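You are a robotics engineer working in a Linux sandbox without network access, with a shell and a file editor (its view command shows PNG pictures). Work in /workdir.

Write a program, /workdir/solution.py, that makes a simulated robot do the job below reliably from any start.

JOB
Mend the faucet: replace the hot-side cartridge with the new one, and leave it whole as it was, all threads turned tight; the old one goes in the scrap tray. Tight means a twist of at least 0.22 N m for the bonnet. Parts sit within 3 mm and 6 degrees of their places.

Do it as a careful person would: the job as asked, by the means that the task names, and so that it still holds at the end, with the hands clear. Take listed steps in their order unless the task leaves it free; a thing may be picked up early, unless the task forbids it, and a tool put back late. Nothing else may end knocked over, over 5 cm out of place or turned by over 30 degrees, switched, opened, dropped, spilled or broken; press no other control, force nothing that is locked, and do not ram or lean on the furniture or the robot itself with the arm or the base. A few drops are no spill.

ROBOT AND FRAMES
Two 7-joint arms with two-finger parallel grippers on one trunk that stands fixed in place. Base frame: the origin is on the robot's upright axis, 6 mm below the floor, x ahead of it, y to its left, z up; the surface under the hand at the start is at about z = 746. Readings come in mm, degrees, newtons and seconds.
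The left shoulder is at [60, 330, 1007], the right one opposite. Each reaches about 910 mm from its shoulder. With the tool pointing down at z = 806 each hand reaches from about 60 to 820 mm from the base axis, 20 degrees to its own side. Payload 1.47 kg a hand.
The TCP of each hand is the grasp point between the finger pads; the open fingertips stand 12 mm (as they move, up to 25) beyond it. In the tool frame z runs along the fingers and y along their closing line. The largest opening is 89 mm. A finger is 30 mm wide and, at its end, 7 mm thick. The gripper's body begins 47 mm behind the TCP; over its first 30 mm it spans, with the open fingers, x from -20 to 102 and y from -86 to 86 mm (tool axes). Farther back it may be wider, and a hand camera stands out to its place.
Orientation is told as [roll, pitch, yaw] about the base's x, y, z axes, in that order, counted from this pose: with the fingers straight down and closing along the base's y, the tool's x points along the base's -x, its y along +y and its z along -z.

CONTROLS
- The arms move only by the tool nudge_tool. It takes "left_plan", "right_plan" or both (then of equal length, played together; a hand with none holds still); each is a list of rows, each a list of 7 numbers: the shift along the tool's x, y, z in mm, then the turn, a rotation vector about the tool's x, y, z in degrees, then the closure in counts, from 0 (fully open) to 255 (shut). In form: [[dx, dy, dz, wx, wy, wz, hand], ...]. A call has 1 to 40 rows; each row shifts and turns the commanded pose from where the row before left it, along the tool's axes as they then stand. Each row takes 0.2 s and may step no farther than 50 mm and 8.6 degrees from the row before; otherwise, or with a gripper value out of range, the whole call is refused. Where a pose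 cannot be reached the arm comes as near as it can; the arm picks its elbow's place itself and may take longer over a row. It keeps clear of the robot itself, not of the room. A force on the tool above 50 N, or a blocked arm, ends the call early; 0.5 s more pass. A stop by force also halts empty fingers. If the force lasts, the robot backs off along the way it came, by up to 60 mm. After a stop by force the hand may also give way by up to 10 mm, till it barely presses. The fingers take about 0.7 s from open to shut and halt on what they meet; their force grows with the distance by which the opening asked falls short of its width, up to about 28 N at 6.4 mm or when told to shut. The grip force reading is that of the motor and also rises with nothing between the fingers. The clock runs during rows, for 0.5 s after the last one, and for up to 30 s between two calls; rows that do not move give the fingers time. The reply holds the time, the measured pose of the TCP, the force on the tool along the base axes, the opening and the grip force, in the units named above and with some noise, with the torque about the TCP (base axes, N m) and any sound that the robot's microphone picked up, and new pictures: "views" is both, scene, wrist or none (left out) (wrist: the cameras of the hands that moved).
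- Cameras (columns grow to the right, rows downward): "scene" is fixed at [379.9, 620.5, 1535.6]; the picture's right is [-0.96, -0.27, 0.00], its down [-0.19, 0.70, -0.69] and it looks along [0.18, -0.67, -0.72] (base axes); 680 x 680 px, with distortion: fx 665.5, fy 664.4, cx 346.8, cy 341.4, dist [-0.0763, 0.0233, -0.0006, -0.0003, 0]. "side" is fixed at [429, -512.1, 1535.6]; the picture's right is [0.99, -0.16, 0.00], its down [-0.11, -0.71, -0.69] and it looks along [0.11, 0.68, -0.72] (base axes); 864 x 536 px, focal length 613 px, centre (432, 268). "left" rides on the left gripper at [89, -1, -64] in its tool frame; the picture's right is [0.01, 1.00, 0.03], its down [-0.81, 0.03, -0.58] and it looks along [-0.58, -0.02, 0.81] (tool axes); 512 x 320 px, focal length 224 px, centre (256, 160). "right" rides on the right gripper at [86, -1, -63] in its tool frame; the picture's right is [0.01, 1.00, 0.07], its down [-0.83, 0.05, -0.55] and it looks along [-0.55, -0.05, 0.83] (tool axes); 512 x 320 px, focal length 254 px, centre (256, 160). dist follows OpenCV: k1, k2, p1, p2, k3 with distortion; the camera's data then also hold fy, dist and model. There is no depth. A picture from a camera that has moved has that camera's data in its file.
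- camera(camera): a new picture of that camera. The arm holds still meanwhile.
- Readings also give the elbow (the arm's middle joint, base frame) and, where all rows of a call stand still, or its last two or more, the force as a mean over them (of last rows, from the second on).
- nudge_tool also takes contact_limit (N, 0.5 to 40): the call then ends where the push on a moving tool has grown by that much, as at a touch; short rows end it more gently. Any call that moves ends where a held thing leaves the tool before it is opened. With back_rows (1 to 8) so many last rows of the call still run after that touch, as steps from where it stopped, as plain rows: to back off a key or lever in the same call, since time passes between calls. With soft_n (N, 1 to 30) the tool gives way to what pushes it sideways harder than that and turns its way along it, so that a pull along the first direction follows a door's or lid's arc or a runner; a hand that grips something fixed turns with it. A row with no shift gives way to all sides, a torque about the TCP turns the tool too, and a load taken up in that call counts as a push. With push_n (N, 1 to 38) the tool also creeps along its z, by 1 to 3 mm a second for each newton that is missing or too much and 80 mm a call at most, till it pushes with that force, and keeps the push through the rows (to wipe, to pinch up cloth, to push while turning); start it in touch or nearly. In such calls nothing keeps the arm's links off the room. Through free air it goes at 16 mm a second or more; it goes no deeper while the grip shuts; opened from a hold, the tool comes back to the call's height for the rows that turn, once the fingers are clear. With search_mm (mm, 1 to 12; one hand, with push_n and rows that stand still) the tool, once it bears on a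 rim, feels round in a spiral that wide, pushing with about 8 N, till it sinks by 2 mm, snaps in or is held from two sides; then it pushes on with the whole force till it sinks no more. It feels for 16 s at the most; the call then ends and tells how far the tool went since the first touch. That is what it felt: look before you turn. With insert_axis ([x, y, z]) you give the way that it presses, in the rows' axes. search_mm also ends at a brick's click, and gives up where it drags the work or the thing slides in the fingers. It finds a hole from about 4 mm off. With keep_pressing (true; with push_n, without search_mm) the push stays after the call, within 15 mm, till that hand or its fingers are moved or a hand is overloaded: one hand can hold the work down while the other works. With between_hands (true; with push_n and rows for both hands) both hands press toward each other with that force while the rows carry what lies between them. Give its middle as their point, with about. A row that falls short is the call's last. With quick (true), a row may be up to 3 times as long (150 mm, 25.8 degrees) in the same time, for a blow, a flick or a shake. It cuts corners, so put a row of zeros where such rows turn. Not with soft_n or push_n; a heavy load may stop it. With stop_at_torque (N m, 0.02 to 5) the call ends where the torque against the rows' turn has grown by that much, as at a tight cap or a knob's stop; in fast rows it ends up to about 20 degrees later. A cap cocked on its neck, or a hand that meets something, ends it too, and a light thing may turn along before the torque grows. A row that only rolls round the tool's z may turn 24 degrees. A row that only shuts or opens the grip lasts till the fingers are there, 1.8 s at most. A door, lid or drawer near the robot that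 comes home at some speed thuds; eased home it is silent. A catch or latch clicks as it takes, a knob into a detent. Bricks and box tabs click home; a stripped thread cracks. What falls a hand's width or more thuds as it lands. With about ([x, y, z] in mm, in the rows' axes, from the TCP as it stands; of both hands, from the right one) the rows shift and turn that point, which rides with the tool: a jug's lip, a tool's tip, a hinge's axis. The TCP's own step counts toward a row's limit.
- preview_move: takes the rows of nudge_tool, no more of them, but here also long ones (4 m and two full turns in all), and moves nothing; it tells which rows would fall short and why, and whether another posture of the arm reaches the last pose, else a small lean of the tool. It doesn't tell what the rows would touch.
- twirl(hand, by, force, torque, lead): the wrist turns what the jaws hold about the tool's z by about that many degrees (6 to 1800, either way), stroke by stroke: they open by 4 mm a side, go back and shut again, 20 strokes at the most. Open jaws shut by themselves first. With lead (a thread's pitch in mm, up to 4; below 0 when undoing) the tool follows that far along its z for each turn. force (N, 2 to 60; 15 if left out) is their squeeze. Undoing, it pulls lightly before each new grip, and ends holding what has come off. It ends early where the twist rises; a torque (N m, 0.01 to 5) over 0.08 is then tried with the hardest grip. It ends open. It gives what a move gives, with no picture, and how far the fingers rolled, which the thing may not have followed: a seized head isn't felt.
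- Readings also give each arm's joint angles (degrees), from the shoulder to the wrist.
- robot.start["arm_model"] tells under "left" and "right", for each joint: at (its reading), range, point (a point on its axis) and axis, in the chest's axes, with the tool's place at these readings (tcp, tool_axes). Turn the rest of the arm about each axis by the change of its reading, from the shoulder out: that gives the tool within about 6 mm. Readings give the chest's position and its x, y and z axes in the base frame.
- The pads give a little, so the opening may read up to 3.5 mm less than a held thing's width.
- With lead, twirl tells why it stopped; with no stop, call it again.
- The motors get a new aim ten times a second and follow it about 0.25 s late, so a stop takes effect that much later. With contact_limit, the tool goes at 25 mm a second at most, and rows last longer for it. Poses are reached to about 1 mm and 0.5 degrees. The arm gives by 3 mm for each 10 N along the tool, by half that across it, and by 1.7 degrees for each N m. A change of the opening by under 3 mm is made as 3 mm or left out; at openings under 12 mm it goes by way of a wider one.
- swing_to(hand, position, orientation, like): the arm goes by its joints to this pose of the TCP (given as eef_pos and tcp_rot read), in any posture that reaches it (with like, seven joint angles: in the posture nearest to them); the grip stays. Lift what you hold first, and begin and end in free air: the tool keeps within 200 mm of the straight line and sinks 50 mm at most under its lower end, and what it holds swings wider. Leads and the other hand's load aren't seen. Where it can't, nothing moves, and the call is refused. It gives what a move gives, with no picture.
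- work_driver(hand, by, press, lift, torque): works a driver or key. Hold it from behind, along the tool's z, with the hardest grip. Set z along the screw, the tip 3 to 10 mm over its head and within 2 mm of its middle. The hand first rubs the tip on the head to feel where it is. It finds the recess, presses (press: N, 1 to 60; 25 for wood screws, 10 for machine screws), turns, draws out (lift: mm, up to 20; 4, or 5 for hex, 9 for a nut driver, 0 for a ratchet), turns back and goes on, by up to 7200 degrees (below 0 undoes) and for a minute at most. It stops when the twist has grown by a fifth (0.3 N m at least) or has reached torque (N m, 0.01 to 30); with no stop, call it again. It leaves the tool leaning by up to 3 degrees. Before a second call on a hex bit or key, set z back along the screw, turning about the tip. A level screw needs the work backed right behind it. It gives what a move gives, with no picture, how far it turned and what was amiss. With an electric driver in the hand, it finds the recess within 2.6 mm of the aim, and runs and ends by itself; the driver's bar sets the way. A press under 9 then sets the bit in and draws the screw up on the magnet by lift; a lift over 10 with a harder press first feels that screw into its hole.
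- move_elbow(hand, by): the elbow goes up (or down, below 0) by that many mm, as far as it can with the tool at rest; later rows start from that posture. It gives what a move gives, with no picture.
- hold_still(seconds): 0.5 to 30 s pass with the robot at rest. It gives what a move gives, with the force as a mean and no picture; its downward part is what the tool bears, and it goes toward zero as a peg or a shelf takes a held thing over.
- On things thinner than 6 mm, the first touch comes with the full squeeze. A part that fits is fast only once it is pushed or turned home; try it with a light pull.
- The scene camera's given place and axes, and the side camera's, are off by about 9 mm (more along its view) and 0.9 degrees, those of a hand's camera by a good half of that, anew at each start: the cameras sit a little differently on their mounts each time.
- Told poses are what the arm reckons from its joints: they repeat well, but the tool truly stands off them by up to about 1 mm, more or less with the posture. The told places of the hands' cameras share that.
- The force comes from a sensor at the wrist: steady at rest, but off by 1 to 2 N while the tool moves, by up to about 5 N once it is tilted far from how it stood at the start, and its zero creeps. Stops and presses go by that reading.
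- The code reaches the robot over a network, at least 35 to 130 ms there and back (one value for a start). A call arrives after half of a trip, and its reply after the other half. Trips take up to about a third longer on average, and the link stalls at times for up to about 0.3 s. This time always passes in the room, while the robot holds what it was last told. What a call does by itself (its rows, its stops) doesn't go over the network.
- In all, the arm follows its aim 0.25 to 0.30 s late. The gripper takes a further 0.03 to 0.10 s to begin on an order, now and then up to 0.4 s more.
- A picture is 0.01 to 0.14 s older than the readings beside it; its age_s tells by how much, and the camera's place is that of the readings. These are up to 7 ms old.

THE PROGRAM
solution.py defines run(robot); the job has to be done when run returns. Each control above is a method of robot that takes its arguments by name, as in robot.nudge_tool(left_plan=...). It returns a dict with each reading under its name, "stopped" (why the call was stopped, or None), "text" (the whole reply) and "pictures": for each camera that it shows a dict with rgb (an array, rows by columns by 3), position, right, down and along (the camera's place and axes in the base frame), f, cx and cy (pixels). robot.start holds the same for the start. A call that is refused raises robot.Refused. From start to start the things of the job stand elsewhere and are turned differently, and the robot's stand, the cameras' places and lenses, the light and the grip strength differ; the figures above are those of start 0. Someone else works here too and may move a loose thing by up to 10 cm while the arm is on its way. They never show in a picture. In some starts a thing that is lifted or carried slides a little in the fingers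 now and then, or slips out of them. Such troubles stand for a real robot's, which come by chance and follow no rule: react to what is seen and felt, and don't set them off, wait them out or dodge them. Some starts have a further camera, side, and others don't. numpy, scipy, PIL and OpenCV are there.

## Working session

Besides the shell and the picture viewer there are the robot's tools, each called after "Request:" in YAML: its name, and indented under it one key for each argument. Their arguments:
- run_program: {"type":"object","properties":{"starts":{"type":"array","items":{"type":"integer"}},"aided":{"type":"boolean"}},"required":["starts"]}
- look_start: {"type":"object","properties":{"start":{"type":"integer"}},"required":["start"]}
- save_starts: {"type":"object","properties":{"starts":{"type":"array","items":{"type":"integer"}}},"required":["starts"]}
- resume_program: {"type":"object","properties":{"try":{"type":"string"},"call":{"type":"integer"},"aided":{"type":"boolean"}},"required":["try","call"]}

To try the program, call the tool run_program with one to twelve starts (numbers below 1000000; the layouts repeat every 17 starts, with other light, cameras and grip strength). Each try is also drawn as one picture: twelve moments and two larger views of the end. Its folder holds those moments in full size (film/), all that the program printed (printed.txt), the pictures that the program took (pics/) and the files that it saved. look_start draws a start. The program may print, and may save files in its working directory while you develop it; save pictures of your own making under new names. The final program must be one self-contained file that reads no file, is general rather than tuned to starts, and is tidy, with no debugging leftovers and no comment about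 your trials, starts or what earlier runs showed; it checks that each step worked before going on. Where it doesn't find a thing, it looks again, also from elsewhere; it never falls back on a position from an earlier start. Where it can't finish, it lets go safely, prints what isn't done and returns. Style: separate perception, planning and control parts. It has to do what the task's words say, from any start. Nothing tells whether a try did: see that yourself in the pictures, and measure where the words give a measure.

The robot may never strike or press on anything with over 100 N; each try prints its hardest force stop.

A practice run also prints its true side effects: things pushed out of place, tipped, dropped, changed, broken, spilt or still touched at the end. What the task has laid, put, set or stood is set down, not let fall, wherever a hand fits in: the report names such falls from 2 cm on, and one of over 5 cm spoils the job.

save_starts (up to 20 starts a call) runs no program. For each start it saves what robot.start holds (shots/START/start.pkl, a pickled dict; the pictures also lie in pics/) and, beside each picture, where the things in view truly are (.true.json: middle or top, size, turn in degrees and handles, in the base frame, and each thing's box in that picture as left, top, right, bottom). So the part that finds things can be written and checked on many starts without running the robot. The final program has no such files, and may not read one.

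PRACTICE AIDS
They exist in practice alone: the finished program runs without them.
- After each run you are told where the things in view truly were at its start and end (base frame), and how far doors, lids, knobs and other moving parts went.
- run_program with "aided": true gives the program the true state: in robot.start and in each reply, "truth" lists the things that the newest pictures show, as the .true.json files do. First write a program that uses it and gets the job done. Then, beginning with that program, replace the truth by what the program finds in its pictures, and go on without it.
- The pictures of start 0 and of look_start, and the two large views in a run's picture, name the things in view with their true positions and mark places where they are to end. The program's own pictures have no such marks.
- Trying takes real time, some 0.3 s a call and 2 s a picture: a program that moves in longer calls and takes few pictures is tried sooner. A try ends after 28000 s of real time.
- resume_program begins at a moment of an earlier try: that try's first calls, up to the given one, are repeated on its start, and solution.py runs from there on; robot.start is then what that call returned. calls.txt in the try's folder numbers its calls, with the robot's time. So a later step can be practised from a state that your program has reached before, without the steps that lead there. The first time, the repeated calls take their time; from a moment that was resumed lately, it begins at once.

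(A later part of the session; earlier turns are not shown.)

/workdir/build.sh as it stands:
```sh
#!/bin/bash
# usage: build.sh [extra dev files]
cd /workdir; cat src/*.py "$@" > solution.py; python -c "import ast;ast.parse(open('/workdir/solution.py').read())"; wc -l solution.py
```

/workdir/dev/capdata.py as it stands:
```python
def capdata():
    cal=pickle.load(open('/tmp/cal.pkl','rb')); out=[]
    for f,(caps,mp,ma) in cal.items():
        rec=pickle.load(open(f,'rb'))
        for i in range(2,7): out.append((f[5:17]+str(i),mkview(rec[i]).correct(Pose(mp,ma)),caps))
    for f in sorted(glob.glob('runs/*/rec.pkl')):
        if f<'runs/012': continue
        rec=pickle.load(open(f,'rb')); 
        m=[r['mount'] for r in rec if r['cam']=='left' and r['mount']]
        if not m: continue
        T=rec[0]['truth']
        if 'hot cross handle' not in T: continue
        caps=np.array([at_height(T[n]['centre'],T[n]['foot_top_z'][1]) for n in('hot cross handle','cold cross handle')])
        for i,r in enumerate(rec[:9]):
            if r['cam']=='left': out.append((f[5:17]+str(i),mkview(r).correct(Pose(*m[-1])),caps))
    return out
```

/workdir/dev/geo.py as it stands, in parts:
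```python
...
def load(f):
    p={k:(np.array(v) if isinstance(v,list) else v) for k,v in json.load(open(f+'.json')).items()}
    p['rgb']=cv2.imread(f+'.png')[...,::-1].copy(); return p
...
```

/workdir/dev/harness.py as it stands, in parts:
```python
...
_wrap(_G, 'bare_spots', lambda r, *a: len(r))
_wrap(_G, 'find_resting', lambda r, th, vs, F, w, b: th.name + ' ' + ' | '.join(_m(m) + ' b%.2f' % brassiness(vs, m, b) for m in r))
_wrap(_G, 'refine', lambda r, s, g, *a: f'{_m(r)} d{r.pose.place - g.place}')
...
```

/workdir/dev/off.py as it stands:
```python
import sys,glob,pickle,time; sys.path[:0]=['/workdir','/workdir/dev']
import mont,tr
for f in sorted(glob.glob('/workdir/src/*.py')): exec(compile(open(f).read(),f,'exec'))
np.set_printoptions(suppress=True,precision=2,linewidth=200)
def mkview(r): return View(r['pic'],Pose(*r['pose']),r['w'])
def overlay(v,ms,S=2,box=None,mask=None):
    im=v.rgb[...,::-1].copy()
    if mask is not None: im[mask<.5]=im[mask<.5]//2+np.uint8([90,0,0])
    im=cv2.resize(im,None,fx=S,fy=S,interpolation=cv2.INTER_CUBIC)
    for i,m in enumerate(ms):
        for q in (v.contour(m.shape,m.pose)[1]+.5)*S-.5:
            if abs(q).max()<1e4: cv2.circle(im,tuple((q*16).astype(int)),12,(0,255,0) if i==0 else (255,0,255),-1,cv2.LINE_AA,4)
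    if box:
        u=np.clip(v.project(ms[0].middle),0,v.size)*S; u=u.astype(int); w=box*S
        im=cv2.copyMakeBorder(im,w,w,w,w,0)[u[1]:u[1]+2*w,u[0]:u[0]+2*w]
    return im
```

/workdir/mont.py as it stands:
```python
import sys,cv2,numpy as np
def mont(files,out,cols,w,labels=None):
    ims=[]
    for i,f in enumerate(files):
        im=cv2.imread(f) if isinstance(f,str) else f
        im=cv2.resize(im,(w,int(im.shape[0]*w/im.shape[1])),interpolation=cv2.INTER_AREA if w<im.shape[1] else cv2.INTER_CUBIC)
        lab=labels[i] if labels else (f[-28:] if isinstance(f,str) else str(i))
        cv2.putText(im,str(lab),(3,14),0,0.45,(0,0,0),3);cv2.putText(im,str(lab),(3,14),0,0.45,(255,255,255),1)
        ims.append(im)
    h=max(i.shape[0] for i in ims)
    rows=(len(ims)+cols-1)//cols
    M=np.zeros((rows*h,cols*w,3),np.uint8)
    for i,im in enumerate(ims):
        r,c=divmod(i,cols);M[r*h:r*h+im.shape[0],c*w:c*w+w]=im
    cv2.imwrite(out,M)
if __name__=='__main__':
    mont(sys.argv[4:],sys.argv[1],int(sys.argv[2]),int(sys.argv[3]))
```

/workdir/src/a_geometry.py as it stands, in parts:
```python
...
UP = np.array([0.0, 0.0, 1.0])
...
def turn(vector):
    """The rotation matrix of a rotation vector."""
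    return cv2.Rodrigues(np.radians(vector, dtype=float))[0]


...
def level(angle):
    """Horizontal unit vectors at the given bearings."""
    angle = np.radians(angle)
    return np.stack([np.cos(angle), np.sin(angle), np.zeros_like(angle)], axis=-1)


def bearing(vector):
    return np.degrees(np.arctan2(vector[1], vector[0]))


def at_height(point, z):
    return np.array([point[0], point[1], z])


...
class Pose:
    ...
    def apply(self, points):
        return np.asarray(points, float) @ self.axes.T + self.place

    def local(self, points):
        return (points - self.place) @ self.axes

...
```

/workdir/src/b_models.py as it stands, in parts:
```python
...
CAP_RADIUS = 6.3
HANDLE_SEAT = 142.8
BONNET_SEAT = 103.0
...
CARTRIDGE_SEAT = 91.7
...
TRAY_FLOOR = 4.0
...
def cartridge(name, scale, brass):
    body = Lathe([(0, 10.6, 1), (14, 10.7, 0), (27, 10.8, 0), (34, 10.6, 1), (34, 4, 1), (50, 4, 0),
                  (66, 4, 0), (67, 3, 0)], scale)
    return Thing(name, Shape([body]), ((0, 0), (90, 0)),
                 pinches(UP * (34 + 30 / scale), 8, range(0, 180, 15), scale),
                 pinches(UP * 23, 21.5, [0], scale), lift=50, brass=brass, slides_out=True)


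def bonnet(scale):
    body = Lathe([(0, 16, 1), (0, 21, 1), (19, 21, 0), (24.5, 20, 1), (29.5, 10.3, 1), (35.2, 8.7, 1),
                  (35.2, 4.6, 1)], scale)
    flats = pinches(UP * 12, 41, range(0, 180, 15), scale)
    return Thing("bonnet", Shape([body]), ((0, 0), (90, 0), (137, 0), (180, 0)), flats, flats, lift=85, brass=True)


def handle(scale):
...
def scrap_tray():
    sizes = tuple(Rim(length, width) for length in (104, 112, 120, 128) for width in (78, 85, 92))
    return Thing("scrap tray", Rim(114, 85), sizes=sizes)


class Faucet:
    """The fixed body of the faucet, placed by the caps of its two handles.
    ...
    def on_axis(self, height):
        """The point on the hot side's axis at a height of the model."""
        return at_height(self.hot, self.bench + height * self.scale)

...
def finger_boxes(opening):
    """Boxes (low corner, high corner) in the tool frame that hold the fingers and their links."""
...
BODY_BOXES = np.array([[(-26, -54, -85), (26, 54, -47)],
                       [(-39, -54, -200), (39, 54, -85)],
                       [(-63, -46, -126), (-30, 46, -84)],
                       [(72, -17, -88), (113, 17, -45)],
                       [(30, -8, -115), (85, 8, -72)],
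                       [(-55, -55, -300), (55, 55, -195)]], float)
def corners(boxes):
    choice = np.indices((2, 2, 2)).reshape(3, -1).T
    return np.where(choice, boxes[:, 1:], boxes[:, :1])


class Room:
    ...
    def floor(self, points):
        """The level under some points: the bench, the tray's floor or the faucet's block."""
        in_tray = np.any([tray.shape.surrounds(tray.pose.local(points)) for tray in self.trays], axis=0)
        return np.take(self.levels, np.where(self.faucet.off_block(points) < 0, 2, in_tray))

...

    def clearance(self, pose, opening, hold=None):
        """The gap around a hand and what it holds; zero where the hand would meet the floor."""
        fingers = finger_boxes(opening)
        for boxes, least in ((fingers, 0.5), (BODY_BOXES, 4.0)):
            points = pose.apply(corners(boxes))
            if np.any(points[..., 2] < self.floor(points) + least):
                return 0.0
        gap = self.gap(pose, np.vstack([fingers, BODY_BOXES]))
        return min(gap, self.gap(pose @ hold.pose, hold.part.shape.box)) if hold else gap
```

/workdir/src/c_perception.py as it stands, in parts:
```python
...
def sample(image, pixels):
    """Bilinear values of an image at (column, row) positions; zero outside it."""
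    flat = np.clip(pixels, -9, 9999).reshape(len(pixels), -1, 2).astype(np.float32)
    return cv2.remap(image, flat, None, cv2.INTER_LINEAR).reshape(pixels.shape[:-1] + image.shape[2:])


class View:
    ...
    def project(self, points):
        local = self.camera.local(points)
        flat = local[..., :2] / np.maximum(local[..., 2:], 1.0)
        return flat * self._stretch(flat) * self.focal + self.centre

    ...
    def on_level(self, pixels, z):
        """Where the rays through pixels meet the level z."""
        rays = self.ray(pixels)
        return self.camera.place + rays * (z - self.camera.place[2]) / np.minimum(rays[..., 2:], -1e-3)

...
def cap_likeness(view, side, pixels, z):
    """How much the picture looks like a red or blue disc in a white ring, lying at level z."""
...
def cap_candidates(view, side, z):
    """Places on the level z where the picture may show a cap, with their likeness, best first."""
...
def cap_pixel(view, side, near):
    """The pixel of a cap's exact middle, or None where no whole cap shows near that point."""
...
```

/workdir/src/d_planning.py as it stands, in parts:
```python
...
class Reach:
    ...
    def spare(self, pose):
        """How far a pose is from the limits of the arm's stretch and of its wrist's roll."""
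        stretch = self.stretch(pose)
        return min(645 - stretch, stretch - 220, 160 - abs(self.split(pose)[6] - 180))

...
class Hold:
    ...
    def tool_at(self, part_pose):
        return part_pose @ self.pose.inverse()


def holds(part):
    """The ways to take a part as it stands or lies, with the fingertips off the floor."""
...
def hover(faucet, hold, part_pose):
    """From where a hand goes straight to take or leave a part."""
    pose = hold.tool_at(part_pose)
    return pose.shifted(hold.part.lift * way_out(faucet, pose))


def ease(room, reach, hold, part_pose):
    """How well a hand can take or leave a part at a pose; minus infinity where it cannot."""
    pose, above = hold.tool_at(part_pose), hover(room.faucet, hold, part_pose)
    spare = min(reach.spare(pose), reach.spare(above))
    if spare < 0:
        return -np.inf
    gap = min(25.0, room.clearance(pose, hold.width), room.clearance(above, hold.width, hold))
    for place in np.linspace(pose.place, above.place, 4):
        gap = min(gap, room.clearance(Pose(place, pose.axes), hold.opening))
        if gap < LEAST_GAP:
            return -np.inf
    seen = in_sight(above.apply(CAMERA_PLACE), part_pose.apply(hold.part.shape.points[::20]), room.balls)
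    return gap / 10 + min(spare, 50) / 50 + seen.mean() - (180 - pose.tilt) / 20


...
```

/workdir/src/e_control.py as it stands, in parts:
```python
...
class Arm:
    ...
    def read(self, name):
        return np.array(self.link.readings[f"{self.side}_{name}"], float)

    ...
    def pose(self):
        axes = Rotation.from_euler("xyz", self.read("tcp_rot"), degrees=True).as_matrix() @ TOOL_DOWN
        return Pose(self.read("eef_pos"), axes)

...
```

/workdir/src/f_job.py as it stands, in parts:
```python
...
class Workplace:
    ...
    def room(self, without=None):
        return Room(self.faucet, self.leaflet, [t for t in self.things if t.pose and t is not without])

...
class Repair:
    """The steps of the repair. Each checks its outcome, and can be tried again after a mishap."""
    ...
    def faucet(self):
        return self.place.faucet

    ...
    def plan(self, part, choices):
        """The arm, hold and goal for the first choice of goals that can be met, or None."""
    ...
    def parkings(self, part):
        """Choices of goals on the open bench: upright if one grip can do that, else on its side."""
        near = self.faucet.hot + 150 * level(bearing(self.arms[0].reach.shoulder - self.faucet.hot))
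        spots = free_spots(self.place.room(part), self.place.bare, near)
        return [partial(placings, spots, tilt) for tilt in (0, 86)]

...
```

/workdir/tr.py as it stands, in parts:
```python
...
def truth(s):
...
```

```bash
            if rise < 0.4 or "snap" in self.link.heard:
                break
        match = self.place.inspect_seat(self.handle, [0])
        askew = np.linalg.norm(turn_vector(match.pose.axes @ self.handle.seat.axes.T))
        return abs(rise) < 1.5 and askew < 4.5


def run(robot):
    repair = Repair(robot)
    steps = repair.steps()
    try:
        while steps:
            repair.attempt(steps[0][1])
            del steps[0]
        print("The faucet is mended, and the old cartridge is in the scrap tray.")
    except Trouble as trouble:
        print(f"Stopped, because {trouble}. Not done: " + "; ".join(name for name, _ in steps) + ".")
        with suppress(Trouble):
            repair.recover()
    try:
        repair.attempt(repair.place.rest_arms)
    except Trouble as trouble:
        print(f"The hands are not back at rest, because {trouble}.")
E
python - <<'E'
p='/workdir/src/e_control.py'; s=open(p).read()
a=s.index('    def twirl'); 
s=s[:a]+'''    def search(self, push):
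        """Press the held part down and feel round until it sinks."""
        self.play([[0] * 6] * 10, push_n=push, search_mm=3)

    def twirl(self, way, torque, until):
        """Screw what stands between the fingers down (1) or up (-1); tell whether it ended as hoped."""
        for _ in range(4):
            reply = self.link.call("twirl", hand=self.side, by=way * 900, lead=way * THREAD_PITCH,
                                   force=28, torque=torque)
            if until in (reply["stopped"] or ""):
                return True
        return False


'''
a=s.index('    @property\n    def rest_pose'); b=s.index('    @property\n    def is_resting')
s=s[:a]+'''    def upright_at(self, place):
        """The pose with the fingers straight down at a place, and the wrist rolled about as it is."""
        return self.reach.join(np.r_[place, 0, 0, 0, np.clip(self.split_pose[6], 40, 320)])

    @property
    def rest_pose(self):
        """A pose beside the trunk, high above the bench."""
        return self.upright_at(self.reach.shoulder + [260, 140 * self.reach.sign, 100])

'''+s[b:]
s=s.replace('''    """The robot, and its latest readings."""''','''    """The robot, its latest readings, and the sounds that it has picked up."""''')
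s=s.replace("self.robot, self.readings = robot, dict(robot.start)","self.robot, self.readings, self.heard = robot, dict(robot.start), \"\"")
s=s.replace("        self.readings.update(reply)\n","        self.readings.update(reply)\n        self.heard += reply.get(\"text\", \"\").partition(\"heard:\")[2]\n")
s=s.replace('''        poses = [self.pose, *poses]
        steps = [before.inverse() @ after for before, after in zip(poses, poses[1:])]
        return self.play([[*step.place, *turn_vector(step.axes)] for step in steps] + [[0] * 6], **options)
''','''        """Go through some poses, in rows of at most a stride."""
        here, rows = self.pose, []
        for goal in poses:
            start, spin = here, turn_vector(goal.axes @ here.axes.T)
            count = int(max(np.linalg.norm(goal.place - start.place) / stride, np.linalg.norm(spin) / 8.5)) + 1
            for share in np.arange(1, count + 1) / count:
                there = Pose(start.place + share * (goal.place - start.place), turn(share * spin) @ start.axes)
                step, here = here.inverse() @ there, there
                rows.append([*step.place, *turn_vector(step.axes)])
        return self.play(rows + [[0] * 6], **options)
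''').replace("def follow(self, poses, **options)","def follow(self, poses, stride, **options)")
s=s.replace("stops(way, 36, 8)))","stops(way, 36, 7.5)), 45)")
a=s.index('        start = self.pose\n        shift, spin'); b=s.index('    def slide')
s=s[:a]+'''        return bool(self.follow([goal], stride, contact_limit=limit)["stopped"])

'''+s[b:]
s=s.replace("> 0.3:","> 0.35:").replace("[1, 1, 0.4]","[1, 1, 0.2]")
open(p,'w').write(s)
p='/workdir/src/a_geometry.py'; s=open(p).read()
s=s.replace("from dataclasses import dataclass, field\nfrom functools import cached_property\n","from contextlib import suppress\nfrom dataclasses import dataclass, field\nfrom functools import cached_property, partial\nfrom itertools import product\nfrom operator import itemgetter\n")
open(p,'w').write(s)
p='/workdir/src/f_job.py'; s=open(p).read()
s=s.replace("TIGHTENING_TORQUE = 0.4\n","TIGHTENING_TORQUE = 0.4\nLOOSENING_TORQUE = 1.5\n")
open(p,'w').write(s)
p='/workdir/src/b_models.py'; s=open(p).read()
s=s.replace("    sizes: tuple = ()\n","    slides_out: bool = False\n    sizes: tuple = ()\n").replace("[0], scale), 50, brass)","[0], scale), lift=50, brass=brass, slides_out=True)").replace("flats, 85, True)","flats, lift=85, brass=True)").replace("adjacent, 45, True)","adjacent, lift=45, brass=True)")
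open(p,'w').write(s)
p='/workdir/src/c_perception.py'; s=open(p).read()
s=s.replace('''def find_caps(view, z):''','def find_caps(views, z):').replace('''    reds, blues = (cap_candidates(view, side, z) for side in (HOT, COLD))
''','''    reds, blues = ([found for view in views for found in cap_candidates(view, side, z)] for side in (HOT, COLD))
''').replace("likeness.max() > 0.06","likeness.max() > 0.2")
s=s.replace("def cap_pixel(view, side, near, within):","def cap_pixel(view, side, near):").replace("apart(spot, near) < within","apart(spot, near) < 60")
open(p,'w').write(s)
p='/workdir/dev/harness.py'; s=open(p).read()
s=s.replace("_run = run\n",'''_wrap(_G, 'fit_on_axis', lambda r, p, *a: f'{p.name} {_m(r)} d{r.pose.place - p.seat.place}')
_wrap(Workplace, 'confirm', lambda r, w, t, vs: f'{t.name} {r} {_m(fit_resting(t.shape, t.pose, vs, w.room(t).balls))}')
_steps = Repair.steps
def _named(n, f):
    def w(): print('STEP', n); return f()
    return w
Repair.steps = lambda self: [(n, _named(n, f)) for n, f in _steps(self)]
def _tinit(self, m): Exception.__init__(self, m); print('TROUBLE', m)
Trouble.__init__ = _tinit
_run = run
''')
s=s.replace("    pickle.dump(_REC","    print(*[l for l in open('log.txt').read().split('\\n') if l.startswith(('TROUBLE', 'END', 'Stopped', 'The '))], sep=' | ', file=out)\n    pickle.dump(_REC")
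open(p,'w').write(s)
E
sed -i 's/caps\[side\],20)/caps[side])/' dev/t_caps.py; python dev/t_caps.py; ./build.sh dev/harness.py
cat > lg.sh <<'E'
#!/bin/bash
# lg.sh run [pattern]
sed 's/  */ /g; s/left_p=/n/; s/right_=/Rn/; s/contac=/c/; s/\[ /[/g; s/ \]/]/g' /workdir/runs/$1/log.txt | grep -E "${2:-.}" | cut -c1-${3:-200}
E
chmod +x lg.sh; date
```

```text
109 11 [0.21] [0.25 0.33 0.54 0.7 ]
1666 solution.py
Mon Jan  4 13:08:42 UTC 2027
```

Request:
run_program:
  starts: [2,10,12,14,9,16]
  aided: true

```text
start 2: the program ran to its end; ended at 46 s after 26 calls; force stops 0; side effects: none; picture: runs/013_start2/film.png
truly, at the start (base frame, mm): new cartridge middle [724.0, -32.0, 763.0], turned -143.0 degrees; bonnet middle [658.0, 94.0, 848.0], turned 126.0 degrees; hot cross handle middle [658.0, 94.0, 881.0], turned -92.0 degrees; bonnet middle [652.0, -98.0, 847.0], turned -92.0 degrees; cold cross handle middle [652.0, -98.0, 881.0], turned -92.0 degrees; scrap dish top [548.0, -210.0, 735.0], turned -73.0 degrees; scrap tray middle [548.0, -210.0, 742.0], turned -73.0 degrees
truly, at the end (base frame, mm): new cartridge middle [724.0, -32.0, 763.0], turned -143.0 degrees; bonnet middle [658.0, 94.0, 848.0], turned 126.0 degrees; hot cross handle middle [658.0, 94.0, 881.0], turned -92.0 degrees; bonnet middle [652.0, -98.0, 847.0], turned -92.0 degrees; cold cross handle middle [652.0, -98.0, 881.0], turned -92.0 degrees; scrap dish top [548.0, -210.0, 735.0], turned -73.0 degrees; faucet leaflet middle [879.0, -109.0, 854.0], turned -90.0 degrees; scrap tray middle [548.0, -210.0, 742.0], turned -73.0 degrees; dark slat middle [580.0, -475.0, 739.0], turned 174.0 degrees
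       ~~~~~~~~~~~~^^^^^^^^^^^^^^^^^^^^^^^^^^^^^^^^
  File "solution.py", line 1635, in w
    if not _DEPTH[0]: print('   *', name, fmt(r, *a), '%.1fs' % (time.process_time() - t))
                                          ~~~^^^^^^^
TypeError: <lambda>() missing 1 required positional argument: 'b'

END real 35 s cpu 6

start 10: the program ran to its end; ended at 63 s after 30 calls; force stops 0; side effects: none; picture: runs/013_start10/film.png
truly, at the start (base frame, mm): new cartridge middle [572.0, -143.0, 776.0], turned -44.0 degrees; bonnet middle [688.0, 71.0, 868.0], turned -124.0 degrees; hot cross handle middle [688.0, 71.0, 904.0], turned -84.0 degrees; bonnet middle [710.0, -136.0, 867.0], turned -84.0 degrees; cold cross handle middle [710.0, -136.0, 904.0], turned -84.0 degrees; scrap dish top [610.0, -285.0, 745.0], turned -100.0 degrees; scrap tray middle [610.0, -285.0, 752.0], turned -100.0 degrees
truly, at the end (base frame, mm): new cartridge middle [572.0, -143.0, 776.0], turned -44.0 degrees; bonnet middle [688.0, 71.0, 868.0], turned -124.0 degrees; hot cross handle middle [688.0, 71.0, 904.0], turned -84.0 degrees; bonnet middle [710.0, -136.0, 867.0], turned -84.0 degrees; cold cross handle middle [710.0, -136.0, 904.0], turned -84.0 degrees; scrap dish top [610.0, -285.0, 745.0], turned -100.0 degrees; faucet leaflet middle [886.0, 60.0, 878.0], turned -80.0 degrees; scrap tray middle [610.0, -285.0, 752.0], turned -100.0 degrees
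       ~~~~~~~~~~~~^^^^^^^^^^^^^^^^^^^^^^^^^^^^^^^^
  File "solution.py", line 1635, in w
    if not _DEPTH[0]: print('   *', name, fmt(r, *a), '%.1fs' % (time.process_time() - t))
                                          ~~~^^^^^^^
TypeError: <lambda>() missing 1 required positional argument: 'b'

END real 45 s cpu 8

start 12: the program ran to its end; ended at 55 s after 30 calls; force stops 0; side effects: none; picture: runs/013_start12/film.png
truly, at the start (base frame, mm): new cartridge middle [733.0, -30.0, 769.0], turned 43.0 degrees; bonnet middle [671.0, 149.0, 862.0], turned -167.0 degrees; hot cross handle middle [671.0, 149.0, 898.0], turned -93.0 degrees; bonnet middle [661.0, -59.0, 861.0], turned -93.0 degrees; cold cross handle middle [661.0, -59.0, 898.0], turned -93.0 degrees; scrap dish top [526.0, -34.0, 738.0], turned 58.0 degrees; scrap tray middle [526.0, -34.0, 746.0], turned 58.0 degrees
truly, at the end (base frame, mm): new cartridge middle [733.0, -30.0, 769.0], turned 43.0 degrees; bonnet middle [671.0, 149.0, 862.0], turned -167.0 degrees; hot cross handle middle [671.0, 149.0, 898.0], turned -93.0 degrees; bonnet middle [661.0, -59.0, 861.0], turned -93.0 degrees; cold cross handle middle [661.0, -59.0, 898.0], turned -93.0 degrees; scrap dish top [526.0, -34.0, 738.0], turned 58.0 degrees; faucet leaflet middle [893.0, 77.0, 861.0], turned -89.0 degrees; scrap tray middle [526.0, -34.0, 746.0], turned 58.0 degrees; dark slat middle [553.0, -409.0, 741.0], turned -176.0 degrees; dark slat middle [571.0, -488.0, 741.0], turned 177.0 degrees; dark slat middle [568.0, -534.0, 741.0], turned 177.0 degrees
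       ~~~~~~~~~~~~^^^^^^^^^^^^^^^^^^^^^^^^^^^^^^^^
  File "solution.py", line 1635, in w
    if not _DEPTH[0]: print('   *', name, fmt(r, *a), '%.1fs' % (time.process_time() - t))
                                          ~~~^^^^^^^
TypeError: <lambda>() missing 1 required positional argument: 'b'

END real 43 s cpu 8

start 14: the program ran to its end; ended at 59 s after 30 calls; force stops 0; side effects: none; picture: runs/013_start14/film.png
truly, at the start (base frame, mm): new cartridge middle [719.0, 166.0, 771.0], turned 98.0 degrees; bonnet middle [678.0, 72.0, 861.0], turned -93.0 degrees; hot cross handle middle [678.0, 72.0, 897.0], turned -93.0 degrees; bonnet middle [667.0, -132.0, 861.0], turned -93.0 degrees; cold cross handle middle [667.0, -132.0, 897.0], turned -93.0 degrees; scrap dish top [580.0, -253.0, 741.0], turned -95.0 degrees; scrap tray middle [580.0, -253.0, 748.0], turned -95.0 degrees
truly, at the end (base frame, mm): new cartridge middle [719.0, 166.0, 771.0], turned 98.0 degrees; bonnet middle [678.0, 72.0, 861.0], turned -93.0 degrees; hot cross handle middle [678.0, 72.0, 897.0], turned -93.0 degrees; bonnet middle [667.0, -132.0, 861.0], turned -93.0 degrees; cold cross handle middle [667.0, -132.0, 897.0], turned -93.0 degrees; scrap dish top [580.0, -253.0, 741.0], turned -95.0 degrees; faucet leaflet middle [842.0, -112.0, 867.0], turned -89.0 degrees; scrap tray middle [580.0, -253.0, 748.0], turned -95.0 degrees
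       ~~~~~~~~~~~~^^^^^^^^^^^^^^^^^^^^^^^^^^^^^^^^
  File "solution.py", line 1635, in w
    if not _DEPTH[0]: print('   *', name, fmt(r, *a), '%.1fs' % (time.process_time() - t))
                                          ~~~^^^^^^^
TypeError: <lambda>() missing 1 required positional argument: 'b'

END real 46 s cpu 9

start 9: the program ran to its end; ended at 48 s after 26 calls; force stops 0; side effects: none; picture: runs/013_start9/film.png
truly, at the start (base frame, mm): new cartridge middle [523.0, 566.0, 774.0], turned -171.0 degrees; bonnet middle [685.0, 360.0, 863.0], turned -94.0 degrees; hot cross handle middle [685.0, 360.0, 900.0], turned -94.0 degrees; bonnet middle [670.0, 155.0, 863.0], turned -94.0 degrees; cold cross handle middle [670.0, 155.0, 900.0], turned -94.0 degrees; scrap dish top [563.0, 236.0, 743.0], turned 96.0 degrees; dark slat middle [571.0, -410.0, 747.0], turned 176.0 degrees; dark slat middle [565.0, -365.0, 747.0], turned 176.0 degrees; slatted base middle [579.0, -567.0, 798.0], turned -94.0 degrees; dark slat middle [568.0, -319.0, 747.0], turned 176.0 degrees; dark slat middle [571.0, -273.0, 747.0], turned 176.0 degrees; acorn cap middle [684.0, -393.0, 749.0], turned 118.0 degrees; acorn cap middle [694.0, -332.0, 749.0], turned 134.0 degrees
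truly, at the end (base frame, mm): new cartridge middle [523.0, 566.0, 774.0], turned -171.0 degrees; bonnet middle [685.0, 360.0, 863.0], turned -94.0 degrees; hot cross handle middle [685.0, 360.0, 900.0], turned -94.0 degrees; bonnet middle [670.0, 155.0, 863.0], turned -94.0 degrees; cold cross handle middle [670.0, 155.0, 900.0], turned -94.0 degrees; scrap dish top [563.0, 236.0, 743.0], turned 96.0 degrees; faucet leaflet middle [883.0, 302.0, 868.0], turned -85.0 degrees; scrap tray middle [563.0, 236.0, 750.0], turned 96.0 degrees; slatted base middle [579.0, -567.0, 798.0], turned -94.0 degrees; dark slat middle [571.0, -410.0, 747.0], turned 176.0 degrees; dark slat middle [565.0, -365.0, 747.0], turned 176.0 degrees
       ~~~~~~~~~~~~^^^^^^^^^^^^^^^^^^^^^^^^^^^^^^^^
  File "solution.py", line 1635, in w
    if not _DEPTH[0]: print('   *', name, fmt(r, *a), '%.1fs' % (time.process_time() - t))
                                          ~~~^^^^^^^
TypeError: <lambda>() missing 1 required positional argument: 'b'

END real 35 s cpu 6

start 16: the program ran to its end; ended at 61 s after 34 calls; force stops 0; side effects: none; picture: runs/013_start16/film.png
truly, at the start (base frame, mm): new cartridge middle [490.0, 42.0, 768.0], turned 68.0 degrees; bonnet middle [660.0, 184.0, 865.0], turned 148.0 degrees; hot cross handle middle [660.0, 184.0, 902.0], turned -93.0 degrees; bonnet middle [649.0, -33.0, 863.0], turned -93.0 degrees; cold cross handle middle [649.0, -33.0, 902.0], turned -93.0 degrees; scrap dish top [530.0, -153.0, 736.0], turned -91.0 degrees; scrap tray middle [530.0, -153.0, 744.0], turned -91.0 degrees
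truly, at the end (base frame, mm): new cartridge middle [490.0, 42.0, 768.0], turned 68.0 degrees; bonnet middle [660.0, 184.0, 865.0], turned 148.0 degrees; hot cross handle middle [660.0, 184.0, 902.0], turned -93.0 degrees; bonnet middle [649.0, -33.0, 863.0], turned -93.0 degrees; cold cross handle middle [649.0, -33.0, 902.0], turned -93.0 degrees; scrap dish top [530.0, -153.0, 736.0], turned -91.0 degrees; faucet leaflet middle [870.0, 106.0, 862.0], turned -83.0 degrees; scrap tray middle [530.0, -153.0, 744.0], turned -91.0 degrees; dark slat middle [556.0, -503.0, 739.0], turned 177.0 degrees; dark slat middle [558.0, -457.0, 739.0], turned 177.0 degrees; dark slat middle [553.0, -549.0, 739.0], turned 177.0 degrees
       ~~~~~~~~~~~~^^^^^^^^^^^^^^^^^^^^^^^^^^^^^^^^
  File "solution.py", line 1635, in w
    if not _DEPTH[0]: print('   *', name, fmt(r, *a), '%.1fs' % (time.process_time() - t))
                                          ~~~^^^^^^^
TypeError: <lambda>() missing 1 required positional argument: 'b'

END real 50 s cpu 11
```

```bash
cd /workdir && sed -i "s/lambda r, th, vs, F, w, b:/lambda r, th, vs, R, w:/; s/brassiness(vs, m, b)/brassiness(vs, m, R.balls)/" dev/harness.py && for s in 2 10 12 14 9 16; do echo == $s; ./lg.sh 013_start$s '\*|TROUB' 170 | grep -v bare; done
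cat > /tmp/t.py <<'E'
exec(open('dev/off.py').read()); exec(open('dev/capdata.py').read())
for name,v,caps in capdata():
    if name[9:] in('23/2','3/r4'):
        px=v.project(caps[1])[None]+np.mgrid[-6:7,-6:7].reshape(2,-1).T
        l=cap_likeness(v,1,px,caps[1][2]); print(l.max())
        ring = level(np.arange(0, 360, 30.0)) * CAP_RADIUS
        t=sample(v.log,px)@[-1,0,1]; c=px[t>t.max()-.3].mean(0)
        print(np.exp(sample(v.log,v.project(v.on_level(c,caps[1][2])+1.25*ring-1.5*UP))).T.round()-20)
E
python /tmp/t.py; ./build.sh dev/harness.py
```

```text
== 2
 * find_caps [654.3 83.7 916. 638.9 -81.9 916.] 0.2s
 * find_leaflet [138.9 -117.2 0.] 0 bench 774.6 scale 0.832 0.2s
 * adjust n=[0, 0, 1, 1, 0, 1] [656.6 91.8 894. 650.3 -98.2 893.8] mount [-6.4 -3.6 0.9] [-0.1 0. -0.2] rms 0.13 0.0s
 * adjust n=[0, 0, 1, 1, 0, 1, 0, 0, 0, 0] [657.1 91.6 894.7 649.4 -97.9 894.1] mount [-6.1 -3.3 1.3] [-0.1 0. 0.2] rms 0.15 0.0s
 * adjust n=[0, 0, 1, 1, 0, 1, 0, 0, 0, 0] [657.2 91.6 893. 650.4 -98.4 892.8] mount [-6. -4.3 1.6] [-0.2 -0.1 -0.1] rms 0.21 0.0s
 * find_leaflet [138.8 -106.4 0.] -1 bench 731.3 scale 0.951 0.5s
 * fit_on_axis handle [657.2 91.7 880.4] tilt0 yaw-1 s0.45 d[0.1 0.1 0.5] 0.5s
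 if not _DEPTH[0]: print(' *', name, fmt(r, *a), '%.1fs' % (time.process_time() - t))
== 10
 * find_caps [687.2 71.5 916. 709.1 -140.3 916.] 0.2s
 * find_leaflet [100.6 66.3 0.] 9 bench 735.0 scale 1.065 0.2s
 * adjust n=[0, 1, 0, 0, 1, 0, 1, 0, 1] [687.5 70.4 918. 708.9 -135.6 917.8] mount [1. 0.7 0.2] [-0.1 -0.4 -0.6] rms 0.10 0.0s
 * adjust n=[0, 1, 0, 0, 1, 0, 1, 0, 1, 0, 0, 0, 0] [687.2 70.9 917.9 709.2 -136.1 917.8] mount [0.9 0.3 -0.8] [-0.2 -0.4 -0.7] rms 0.10 0.0s
 * adjust n=[0, 1, 0, 0, 1, 0, 1, 0, 1, 0, 0, 0, 0] [687.3 70.8 917.6 709.3 -136.1 917.6] mount [0.9 0.1 -0.6] [-0.2 -0.4 -0.7] rms 0.10 0.0s
 * find_leaflet [100. 47.1 0.] 10 bench 740.7 scale 1.041 0.7s
 * fit_on_axis handle [687.2 70.8 903.6] tilt0 yaw7 s0.57 d[-0. -0. 0.1] 0.5s
 if not _DEPTH[0]: print(' *', name, fmt(r, *a), '%.1fs' % (time.process_time() - t))
== 12
 * find_caps [667.9 152.9 916. 661. -62.6 916.] 0.2s
 * find_leaflet [137.7 57.3 0.] 1 bench 732.7 scale 1.078 0.2s
 * adjust n=[1, 0, 1, 0, 1, 0, 0] [671.8 149. 910.8 660.1 -59.5 910.8] mount [-2.3 1. -0.1] [0.2 -0.5 0.2] rms 0.17 0.0s
 * adjust n=[1, 0, 1, 0, 1, 0, 0, 0, 0, 0, 0] [670.9 149.6 911.3 660.8 -60. 911.4] mount [-4.1 2.4 -1.8] [0.4 -0.1 -0.1] rms 0.20 0.0s
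 * adjust n=[1, 0, 1, 0, 1, 0, 0, 0, 0, 0, 0] [670.9 149.6 911.7 660.7 -59.9 911.7] mount [-4.1 2.6 -1.9] [0.4 -0.1 -0.1] rms 0.21 0.0s
 * find_leaflet [136.6 39.6 0.] 1 bench 733.4 scale 1.048 0.6s
 * fit_on_axis handle [670.8 149.6 897.4] tilt0 yaw-2 s0.51 d[-0.1 0. 0.] 0.5s
 if not _DEPTH[0]: print(' *', name, fmt(r, *a), '%.1fs' % (time.process_time() - t))
== 14
 * find_caps [687.8 75.1 916. 677. -127.4 916.] 0.2s
 * find_leaflet [82.9 -74.4 0.] 1 bench 743.6 scale 1.014 0.2s
 * adjust n=[1, 0, 0, 0, 1, 0, 0, 1] [678.4 73.6 911.5 668.3 -131.1 911.5] mount [3.9 7.9 0.1] [-0.6 -0.4 -0.3] rms 0.09 0.0s
 * adjust n=[1, 0, 0, 0, 1, 0, 0, 1, 0, 0, 0] [678.3 73.4 911.4 668.4 -130.8 911.5] mount [3.9 7.3 0.8] [-0.7 -0.3 -0.3] rms 0.09 0.0s
 * adjust n=[1, 0, 0, 0, 1, 0, 0, 1, 0, 0, 0] [678.3 73.4 911.4 668.4 -130.8 911.4] mount [3.9 7.3 0.9] [-0.7 -0.3 -0.3] rms 0.09 0.0s
 * find_leaflet [81.4 -74.5 0.] 1 bench 737.6 scale 1.022 0.7s
 * fit_on_axis handle [678.3 73.4 897.8] tilt0 yaw-2 s0.48 d[0. 0. 0.3] 0.5s
 if not _DEPTH[0]: print(' *', name, fmt(r, *a), '%.1fs' % (time.process_time() - t))
== 9
 * find_caps [679.3 348.9 916. 670.3 154.3 916.] 0.2s
 * find_leaflet [108.3 55.6 0.] 5 bench 750.4 scale 0.974 0.2s
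 * adjust n=[0, 1, 0, 0, 1, 1] [684.9 357.8 912.7 672. 155.2 912.9] mount [-0.6 -1.2 0.4] [-0.3 0.3 0.1] rms 0.12 0.0s
 * adjust n=[0, 1, 0, 0, 1, 1, 0, 0, 0, 0] [685.5 359.1 913.1 671.5 153.9 913.3] mount [0.6 -2.5 -2.5] [-0.6 0.1 0.1] rms 0.16 0.0s
 * adjust n=[0, 1, 0, 0, 1, 1, 0, 0, 0, 0] [685.5 359.1 913.3 671.5 153.9 913.4] mount [0.6 -2.3 -2.8] [-0.6 0.1 0.1] rms 0.17 0.0s
 * find_leaflet [110.4 47.9 0.] 5 bench 738.5 scale 1.029 0.5s
 * fit_on_axis handle [685.4 359.1 899.7] tilt0 yaw-3 s0.49 d[-0.1 -0. 0.3] 0.5s
 if not _DEPTH[0]: print(' *', name, fmt(r, *a), '%.1fs' % (time.process_time() - t))
== 16
 * find_caps [658.4 186.3 916. 652.4 -34.5 916.] 0.2s
 * find_leaflet [122.6 28.4 0.] 7 bench 728.3 scale 1.104 0.2s
 * adjust n=[0, 0, 0, 0, 1, 0, 1, 0, 1, 0, 1] [660.1 184.4 916.3 649.6 -31.9 916.2] mount [-0.8 4.3 2.] [0.3 -0.1 -0.2] rms 0.18 0.0s
 * adjust n=[0, 0, 0, 0, 1, 0, 1, 0, 1, 0, 1, 0, 0, 0] [659.8 184.8 916.5 649.9 -32.3 916.3] mount [-1.1 4.4 1.] [0.3 -0.1 -0.4] rms 0.17 0.0s
 * adjust n=[0, 0, 0, 0, 1, 0, 1, 0, 1, 0, 1, 0, 0, 0] [659.9 184.8 916.9 649.9 -32.3 916.8] mount [-1.1 4.7 0.8] [0.3 -0. -0.3] rms 0.18 0.0s
 * find_leaflet [120.6 30.3 0.] 7 bench 732.1 scale 1.087 0.9s
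 * fit_on_axis handle [659.9 184.9 902.1] tilt0 yaw-2 s0.53 d[0.1 0.1 0.] 0.6s
 if not _DEPTH[0]: print(' *', name, fmt(r, *a), '%.1fs' % (time.process_time() - t))
0.0
[[-19. -19. -19. -19. -19. -19. -19. -19. -19. -19. -19. -19.]
 [-19. -19. -19. -19. -19. -19. -19. -19. -19. -19. -19. -19.]
 [-19. -19. -19. -19. -19. -19. -19. -19. -19. -19. -19. -19.]]
0.9345273208618164
[[179. 222. 243. 251. 253. 253. 253. 253. 251. 228. 170. 142.]
 [190. 227. 245. 251. 253. 253. 253. 252. 251. 231. 179. 156.]
 [233. 247. 250. 253. 251. 247. 246. 240. 246. 240. 225. 217.]]
0.6766566467285157
[[242. 247. 250. 244. 248. 247. 241. 226. 173. 145. 163. 205.]
 [238. 242. 249. 243. 247. 245. 239. 221. 174. 146. 162. 199.]
 [239. 241. 249. 244. 246. 246. 240. 230. 206. 192. 196. 214.]]
1666 solution.py
```

Request:
run_program:
  starts: [12]
  aided: true

```text
start 12: the program ran to its end; ended at 116 s after 54 calls; force stops 0; side effects: none; picture: runs/014_start12/film.png
truly, at the start (base frame, mm): new cartridge middle [733.0, -30.0, 769.0], turned 43.0 degrees; bonnet middle [671.0, 149.0, 862.0], turned -167.0 degrees; hot cross handle middle [671.0, 149.0, 898.0], turned -93.0 degrees; bonnet middle [661.0, -59.0, 861.0], turned -93.0 degrees; cold cross handle middle [661.0, -59.0, 898.0], turned -93.0 degrees; scrap dish top [526.0, -34.0, 738.0], turned 58.0 degrees; scrap tray middle [526.0, -34.0, 746.0], turned 58.0 degrees
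truly, at the end (base frame, mm): new cartridge middle [733.0, -30.0, 769.0], turned 43.0 degrees; bonnet middle [671.0, 149.0, 862.0], turned -167.0 degrees; hot cross handle middle [527.0, 185.0, 749.0], turned -121.0 degrees; bonnet middle [661.0, -59.0, 861.0], turned -93.0 degrees; cold cross handle middle [661.0, -59.0, 898.0], turned -93.0 degrees; hot-side cartridge middle [671.0, 149.0, 866.0], turned -93.0 degrees; scrap dish top [526.0, -34.0, 738.0], turned 58.0 degrees; dark slat middle [553.0, -409.0, 741.0], turned -176.0 degrees; dark slat middle [571.0, -488.0, 741.0], turned 177.0 degrees; dark slat middle [568.0, -534.0, 741.0], turned 177.0 degrees
TROUBLE no hand can get at the bonnet | TROUBLE no hand can get at the bonnet | TROUBLE no hand can get at the bonnet | TROUBLE no hand can get at the bonnet | TROUBLE no hand can get at the bonnet | TROUBLE no hand can get at the bonnet | Stopped, because no hand can get at the bonnet. Not done: unscrew the bonnet; put the old cartridge in the tray; seat the new cartridge; screw the bonnet tight; press the handle on. | END real 79 s cpu 17
```

```bash
cd /workdir && python - <<'E'
p='src/b_models.py'; s=open(p).read()
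a=s.index('    def clearance')
s=s[:a]+'''    def off_floor(self, pose, boxes, least):
        points = pose.apply(corners(boxes))
        return np.all(points[..., 2] > self.floor(points) + least)

    def clearance(self, pose, opening, hold=None):
        """The gap around a hand and what it holds; zero where the hand would meet the floor."""
        fingers = finger_boxes(opening)
        if not (self.off_floor(pose, fingers, 0.5) and self.off_floor(pose, BODY_BOXES, 4)):
            return 0.0
        gap = self.gap(pose, np.vstack([fingers, BODY_BOXES]))
        return min(gap, self.gap(pose @ hold.pose, hold.part.shape.box)) if hold else gap


'''
open(p,'w').write(s)
p='src/d_planning.py'; s=open(p).read()
s=s.replace("    if spare < 0:\n","    if spare < 0 or not room.off_floor(pose, finger_boxes(hold.width), 0.5):\n").replace("25.0, room.clearance(pose, hold.width), room","25.0, room")
open(p,'w').write(s)
E
cat > /tmp/t.py <<'E'
exec(open('dev/off.py').read()); exec(open('dev/capdata.py').read())
for name,v,caps in capdata():
    if name in('012_start3/r4',):
        tint = v.log @ np.float32([-1, 0, 1])
        tint = cv2.morphologyEx(tint, cv2.MORPH_TOPHAT, np.ones((45, 45), np.uint8))
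        u=v.project(caps[1]).astype(int); print(u,tint[u[1],u[0]],np.percentile(tint,88),cap_candidates(v,1,caps[1][2]),caps[1],cap_pixel(v,1,caps[1]))
E
python /tmp/t.py
cat > dev/t_plan.py <<'E'
exec(open('/workdir/dev/off.py').read())
def world(s):
    T=tr.truth(s); top=lambda n:at_height(T[n][0]['centre'],T[n][0]['foot_top_z'][1])
    F=Faucet(top('hot cross handle'),top('cold cross handle'))
    L=[t for f in glob.glob(f'runs/0[01][81]_start{s}/rec.pkl') if f[5:8] in('008','011') for r in pickle.load(open(f,'rb')) for t in r['truth'] if t['name']=='faucet leaflet']
    if L: ax=turn(UP*(L[0]['yaw']+90)); leaf=Pose(at_height(np.array(L[0]['centre'])-ax[:,0]*88,F.bench),ax)
    else: leaf=F.frame@Pose(np.array([110.,0,0]))
    class R: start={}
    j=Repair(R()); j.place.faucet=F; j.place.leaflet=leaf; sc=F.scale
    j.handle,j.bonnet,j.tray,j.old,j.new=j.place.things=[handle(sc),bonnet(sc),scrap_tray(),cartridge('old',sc,False),cartridge('new',sc,True)]
    for p,h in((j.handle,HANDLE_SEAT),(j.bonnet,BONNET_SEAT),(j.old,CARTRIDGE_SEAT)): p.pose=p.seat=Pose(F.on_axis(h),F.frame.axes); p.mounted=True
    j.new.seat=j.old.seat; j.new.pose=Pose(at_height(T['new cartridge'][0]['centre'],F.bench)); t=T['scrap dish'][0]; j.tray.pose=Pose(at_height(t['top'],F.bench),turn(UP*t['yaw']))
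    j.place.bare=np.array([[x,y,F.bench] for x in range(300,620,20) for y in range(-100,600,20)])
    return j
def show(j,tag,part,ch):
    t=time.time(); p=j.plan(part,ch)
    if not p: print(tag,'NONE %.0fs'%(time.time()-t),end=' | '); return None
    arm,h,g=p; print(tag,arm.side[0],'l%.0f'%h.lean,'t%.0f'%g.tilt,'gap%.0f/%.0f'%tuple(j.place.room(part).clearance(h.tool_at(q),h.opening) for q in(part.pose,g)),'%.0fs'%(time.time()-t),end=' | ')
    part.pose=g; part.mounted=False; return p
if __name__=='__main__':
  for s in range(17):
    j=world(s); print(s,end=' ')
    show(j,'H',j.handle,j.parkings(j.handle)); show(j,'B',j.bonnet,j.parkings(j.bonnet))
    m,*e=j.tray.pose.apply([(x,0,TRAY_FLOOR) for x in(0,-22,22)])
    show(j,'O',j.old,[partial(placings,x,0) for x in([m],e)])
    if not show(j,'N',j.new,[seatings]): show(j,'Np',j.new,j.parkings(j.new)); show(j,'N',j.new,[seatings])
    print([bool(j.plan(p,[seatings])) for p in(j.bonnet,j.handle)])
E
python dev/t_plan.py
```

```text
[255 218] 1.762783 0.31156996 [(array([633.86, -47.66, 908.  ]), np.float64(0.6782221603393555))] [633. -47. 908.] [255.72 219.01]
0 H l l0 t0 gap31/33 1s | B l l0 t0 gap10/39 2s | O l l0 t0 gap21/30 1s | N NONE 1s | Np l l15 t0 gap6/47 2s | N l l-0 t0 gap48/21 1s | [True, True]
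1 H l l0 t0 gap32/29 1s | B l l0 t0 gap8/37 1s | O l l15 t0 gap19/27 1s | N l l0 t0 gap31/21 1s | [True, True]
2 H l l0 t0 gap29/38 1s | B l l0 t0 gap16/42 1s | O l l15 t0 gap18/26 1s | N NONE 0s | Np NONE 0s | N NONE 0s | [True, True]
3 H l l0 t0 gap30/36 0s | B l l0 t0 gap12/28 1s | O l l0 t0 gap21/28 1s | N l l0 t0 gap42/21 1s | [True, True]
4 H l l0 t0 gap31/33 1s | B l l0 t0 gap12/26 1s | O l l15 t0 gap19/27 1s | N l l0 t0 gap51/21 1s | [True, True]
5 H l l0 t0 gap31/37 1s | B l l0 t0 gap12/37 1s | O l l15 t0 gap19/26 1s | N l l0 t0 gap25/21 1s | [True, True]
6 H l l0 t0 gap31/27 1s | B l l0 t0 gap10/39 1s | O l l-15 t0 gap19/25 2s | N l l0 t0 gap70/21 1s | [True, True]
7 H l l0 t0 gap29/41 0s | B l l0 t0 gap16/34 1s | O l l15 t0 gap18/28 1s | N l l0 t0 gap42/20 1s | [True, True]
8 H l l0 t0 gap29/33 1s | B l l0 t0 gap16/38 1s | O l l15 t0 gap18/23 0s | N l l0 t0 gap35/20 1s | [True, True]
9 H l l0 t0 gap30/33 1s | B l l0 t0 gap13/40 1s | O l l-30 t0 gap17/7 3s | N l l0 t0 gap120/21 1s | [True, True]
10 H l l0 t0 gap31/40 1s | B l l0 t0 gap12/40 1s | O l l30 t0 gap17/32 1s | N l l0 t0 gap24/21 1s | [True, True]
11 H l l0 t0 gap30/45 1s | B l l0 t0 gap14/41 1s | O l l15 t0 gap18/27 1s | N l l0 t0 gap50/20 1s | [True, True]
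12 H l l0 t0 gap31/46 1s | B l l0 t0 gap12/27 1s | O l l0 t0 gap21/14 1s | N NONE 0s | Np NONE 0s | N NONE 0s | [True, True]
13 H l l0 t0 gap30/26 1s | B l l0 t0 gap13/26 1s | O l l15 t0 gap19/25 1s | N l l0 t0 gap15/20 1s | [True, True]
14 H l l0 t0 gap30/34 1s | B l l0 t0 gap13/40 1s | O l l15 t0 gap19/28 0s | N l l0 t0 gap20/21 1s | [True, True]
15 H l l0 t0 gap29/39 1s | B l l0 t0 gap15/25 1s | O l l15 t0 gap18/24 1s | N l l0 t0 gap73/20 1s | [True, True]
16 H l l0 t0 gap32/40 1s | B l l0 t0 gap9/28 1s | O l l0 t0 gap21/31 1s | N NONE 1s | Np l l-15 t0 gap9/42 2s | N l l0 t0 gap49/21 1s | [True, True]
```

```bash
cd /workdir && cat > /tmp/t.py <<'E'
__name__='x'; exec(open('dev/t_plan.py').read())
LEANS=range(-35,61,5)
for s in(2,12):
    j=world(s); room=j.place.room(j.new); print(s,'leaf local',room.leaflet.local(j.new.pose.place),j.faucet.frame.local(j.new.pose.place))
    for arm in j.arms:
        out=[]
        for h in holds(j.new):
            p=h.tool_at(j.new.pose); a=hover(j.faucet,h,j.new.pose)
            if arm.reach.spare(p)>-3: out.append((round(room.clearance(p,h.opening)),round(room.clearance(a,h.opening)),round(room.clearance(a,h.width,h)),'sp',round(arm.reach.spare(p)),round(arm.reach.spare(a)),'lean',round(h.lean),'yaw',round(bearing(p.axes[:,1])-90)))
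        for o in sorted(out,reverse=True)[:7]: print('  ',arm.side,*o)
E
python /tmp/t.py
```

```text
2 leaf local [-67.  77.   0.] [ 69.9  -27.83   0.  ]
   left 7 10 20 sp 4 7 lean 10 yaw -225
   left 6 8 13 sp 6 9 lean 10 yaw -210
   left 5 12 22 sp 0 1 lean 10 yaw -240
   left 3 13 21 sp 17 21 lean 15 yaw -240
   left 2 10 20 sp 23 29 lean 15 yaw -225
   left 1 3 13 sp 26 32 lean 15 yaw -210
   left 0 6 13 sp 5 7 lean 10 yaw -195
   right 10 10 20 sp 0 -3 lean 5 yaw -225
   right 8 11 15 sp 5 2 lean 5 yaw -210
   right 7 10 20 sp 7 5 lean 10 yaw -225
   right 6 9 18 sp 9 7 lean 5 yaw -195
   right 6 8 13 sp 17 16 lean 10 yaw -210
   right 5 9 10 sp -2 -5 lean 10 yaw -75
   right 5 9 10 sp -2 -5 lean -10 yaw -255
12 leaf local [ -73.84 -104.19    0.  ] [ 70.52 -71.7    0.  ]
   left -5 15 15 sp 0 3 lean 25 yaw 90
   left -5 15 15 sp 0 3 lean -25 yaw -90
   left -6 3 9 sp 22 28 lean -25 yaw -75
   left -7 8 8 sp 7 11 lean 30 yaw 90
   left -7 8 8 sp 7 11 lean -30 yaw -90
   left -7 3 3 sp 12 18 lean 35 yaw 90
   left -7 3 3 sp 12 18 lean -35 yaw -90
   right -6 1 1 sp 0 -2 lean -5 yaw 60
   right -6 -2 -2 sp 0 -3 lean -5 yaw -15
   right -6 -6 -6 sp 1 1 lean -10 yaw 45
   right -7 -1 -1 sp 4 4 lean -10 yaw 0
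   right -8 11 11 sp 4 3 lean 5 yaw -150
   right -8 11 11 sp 4 3 lean 5 yaw -165
   right -8 -6 -6 sp 1 1 lean -5 yaw 45
```

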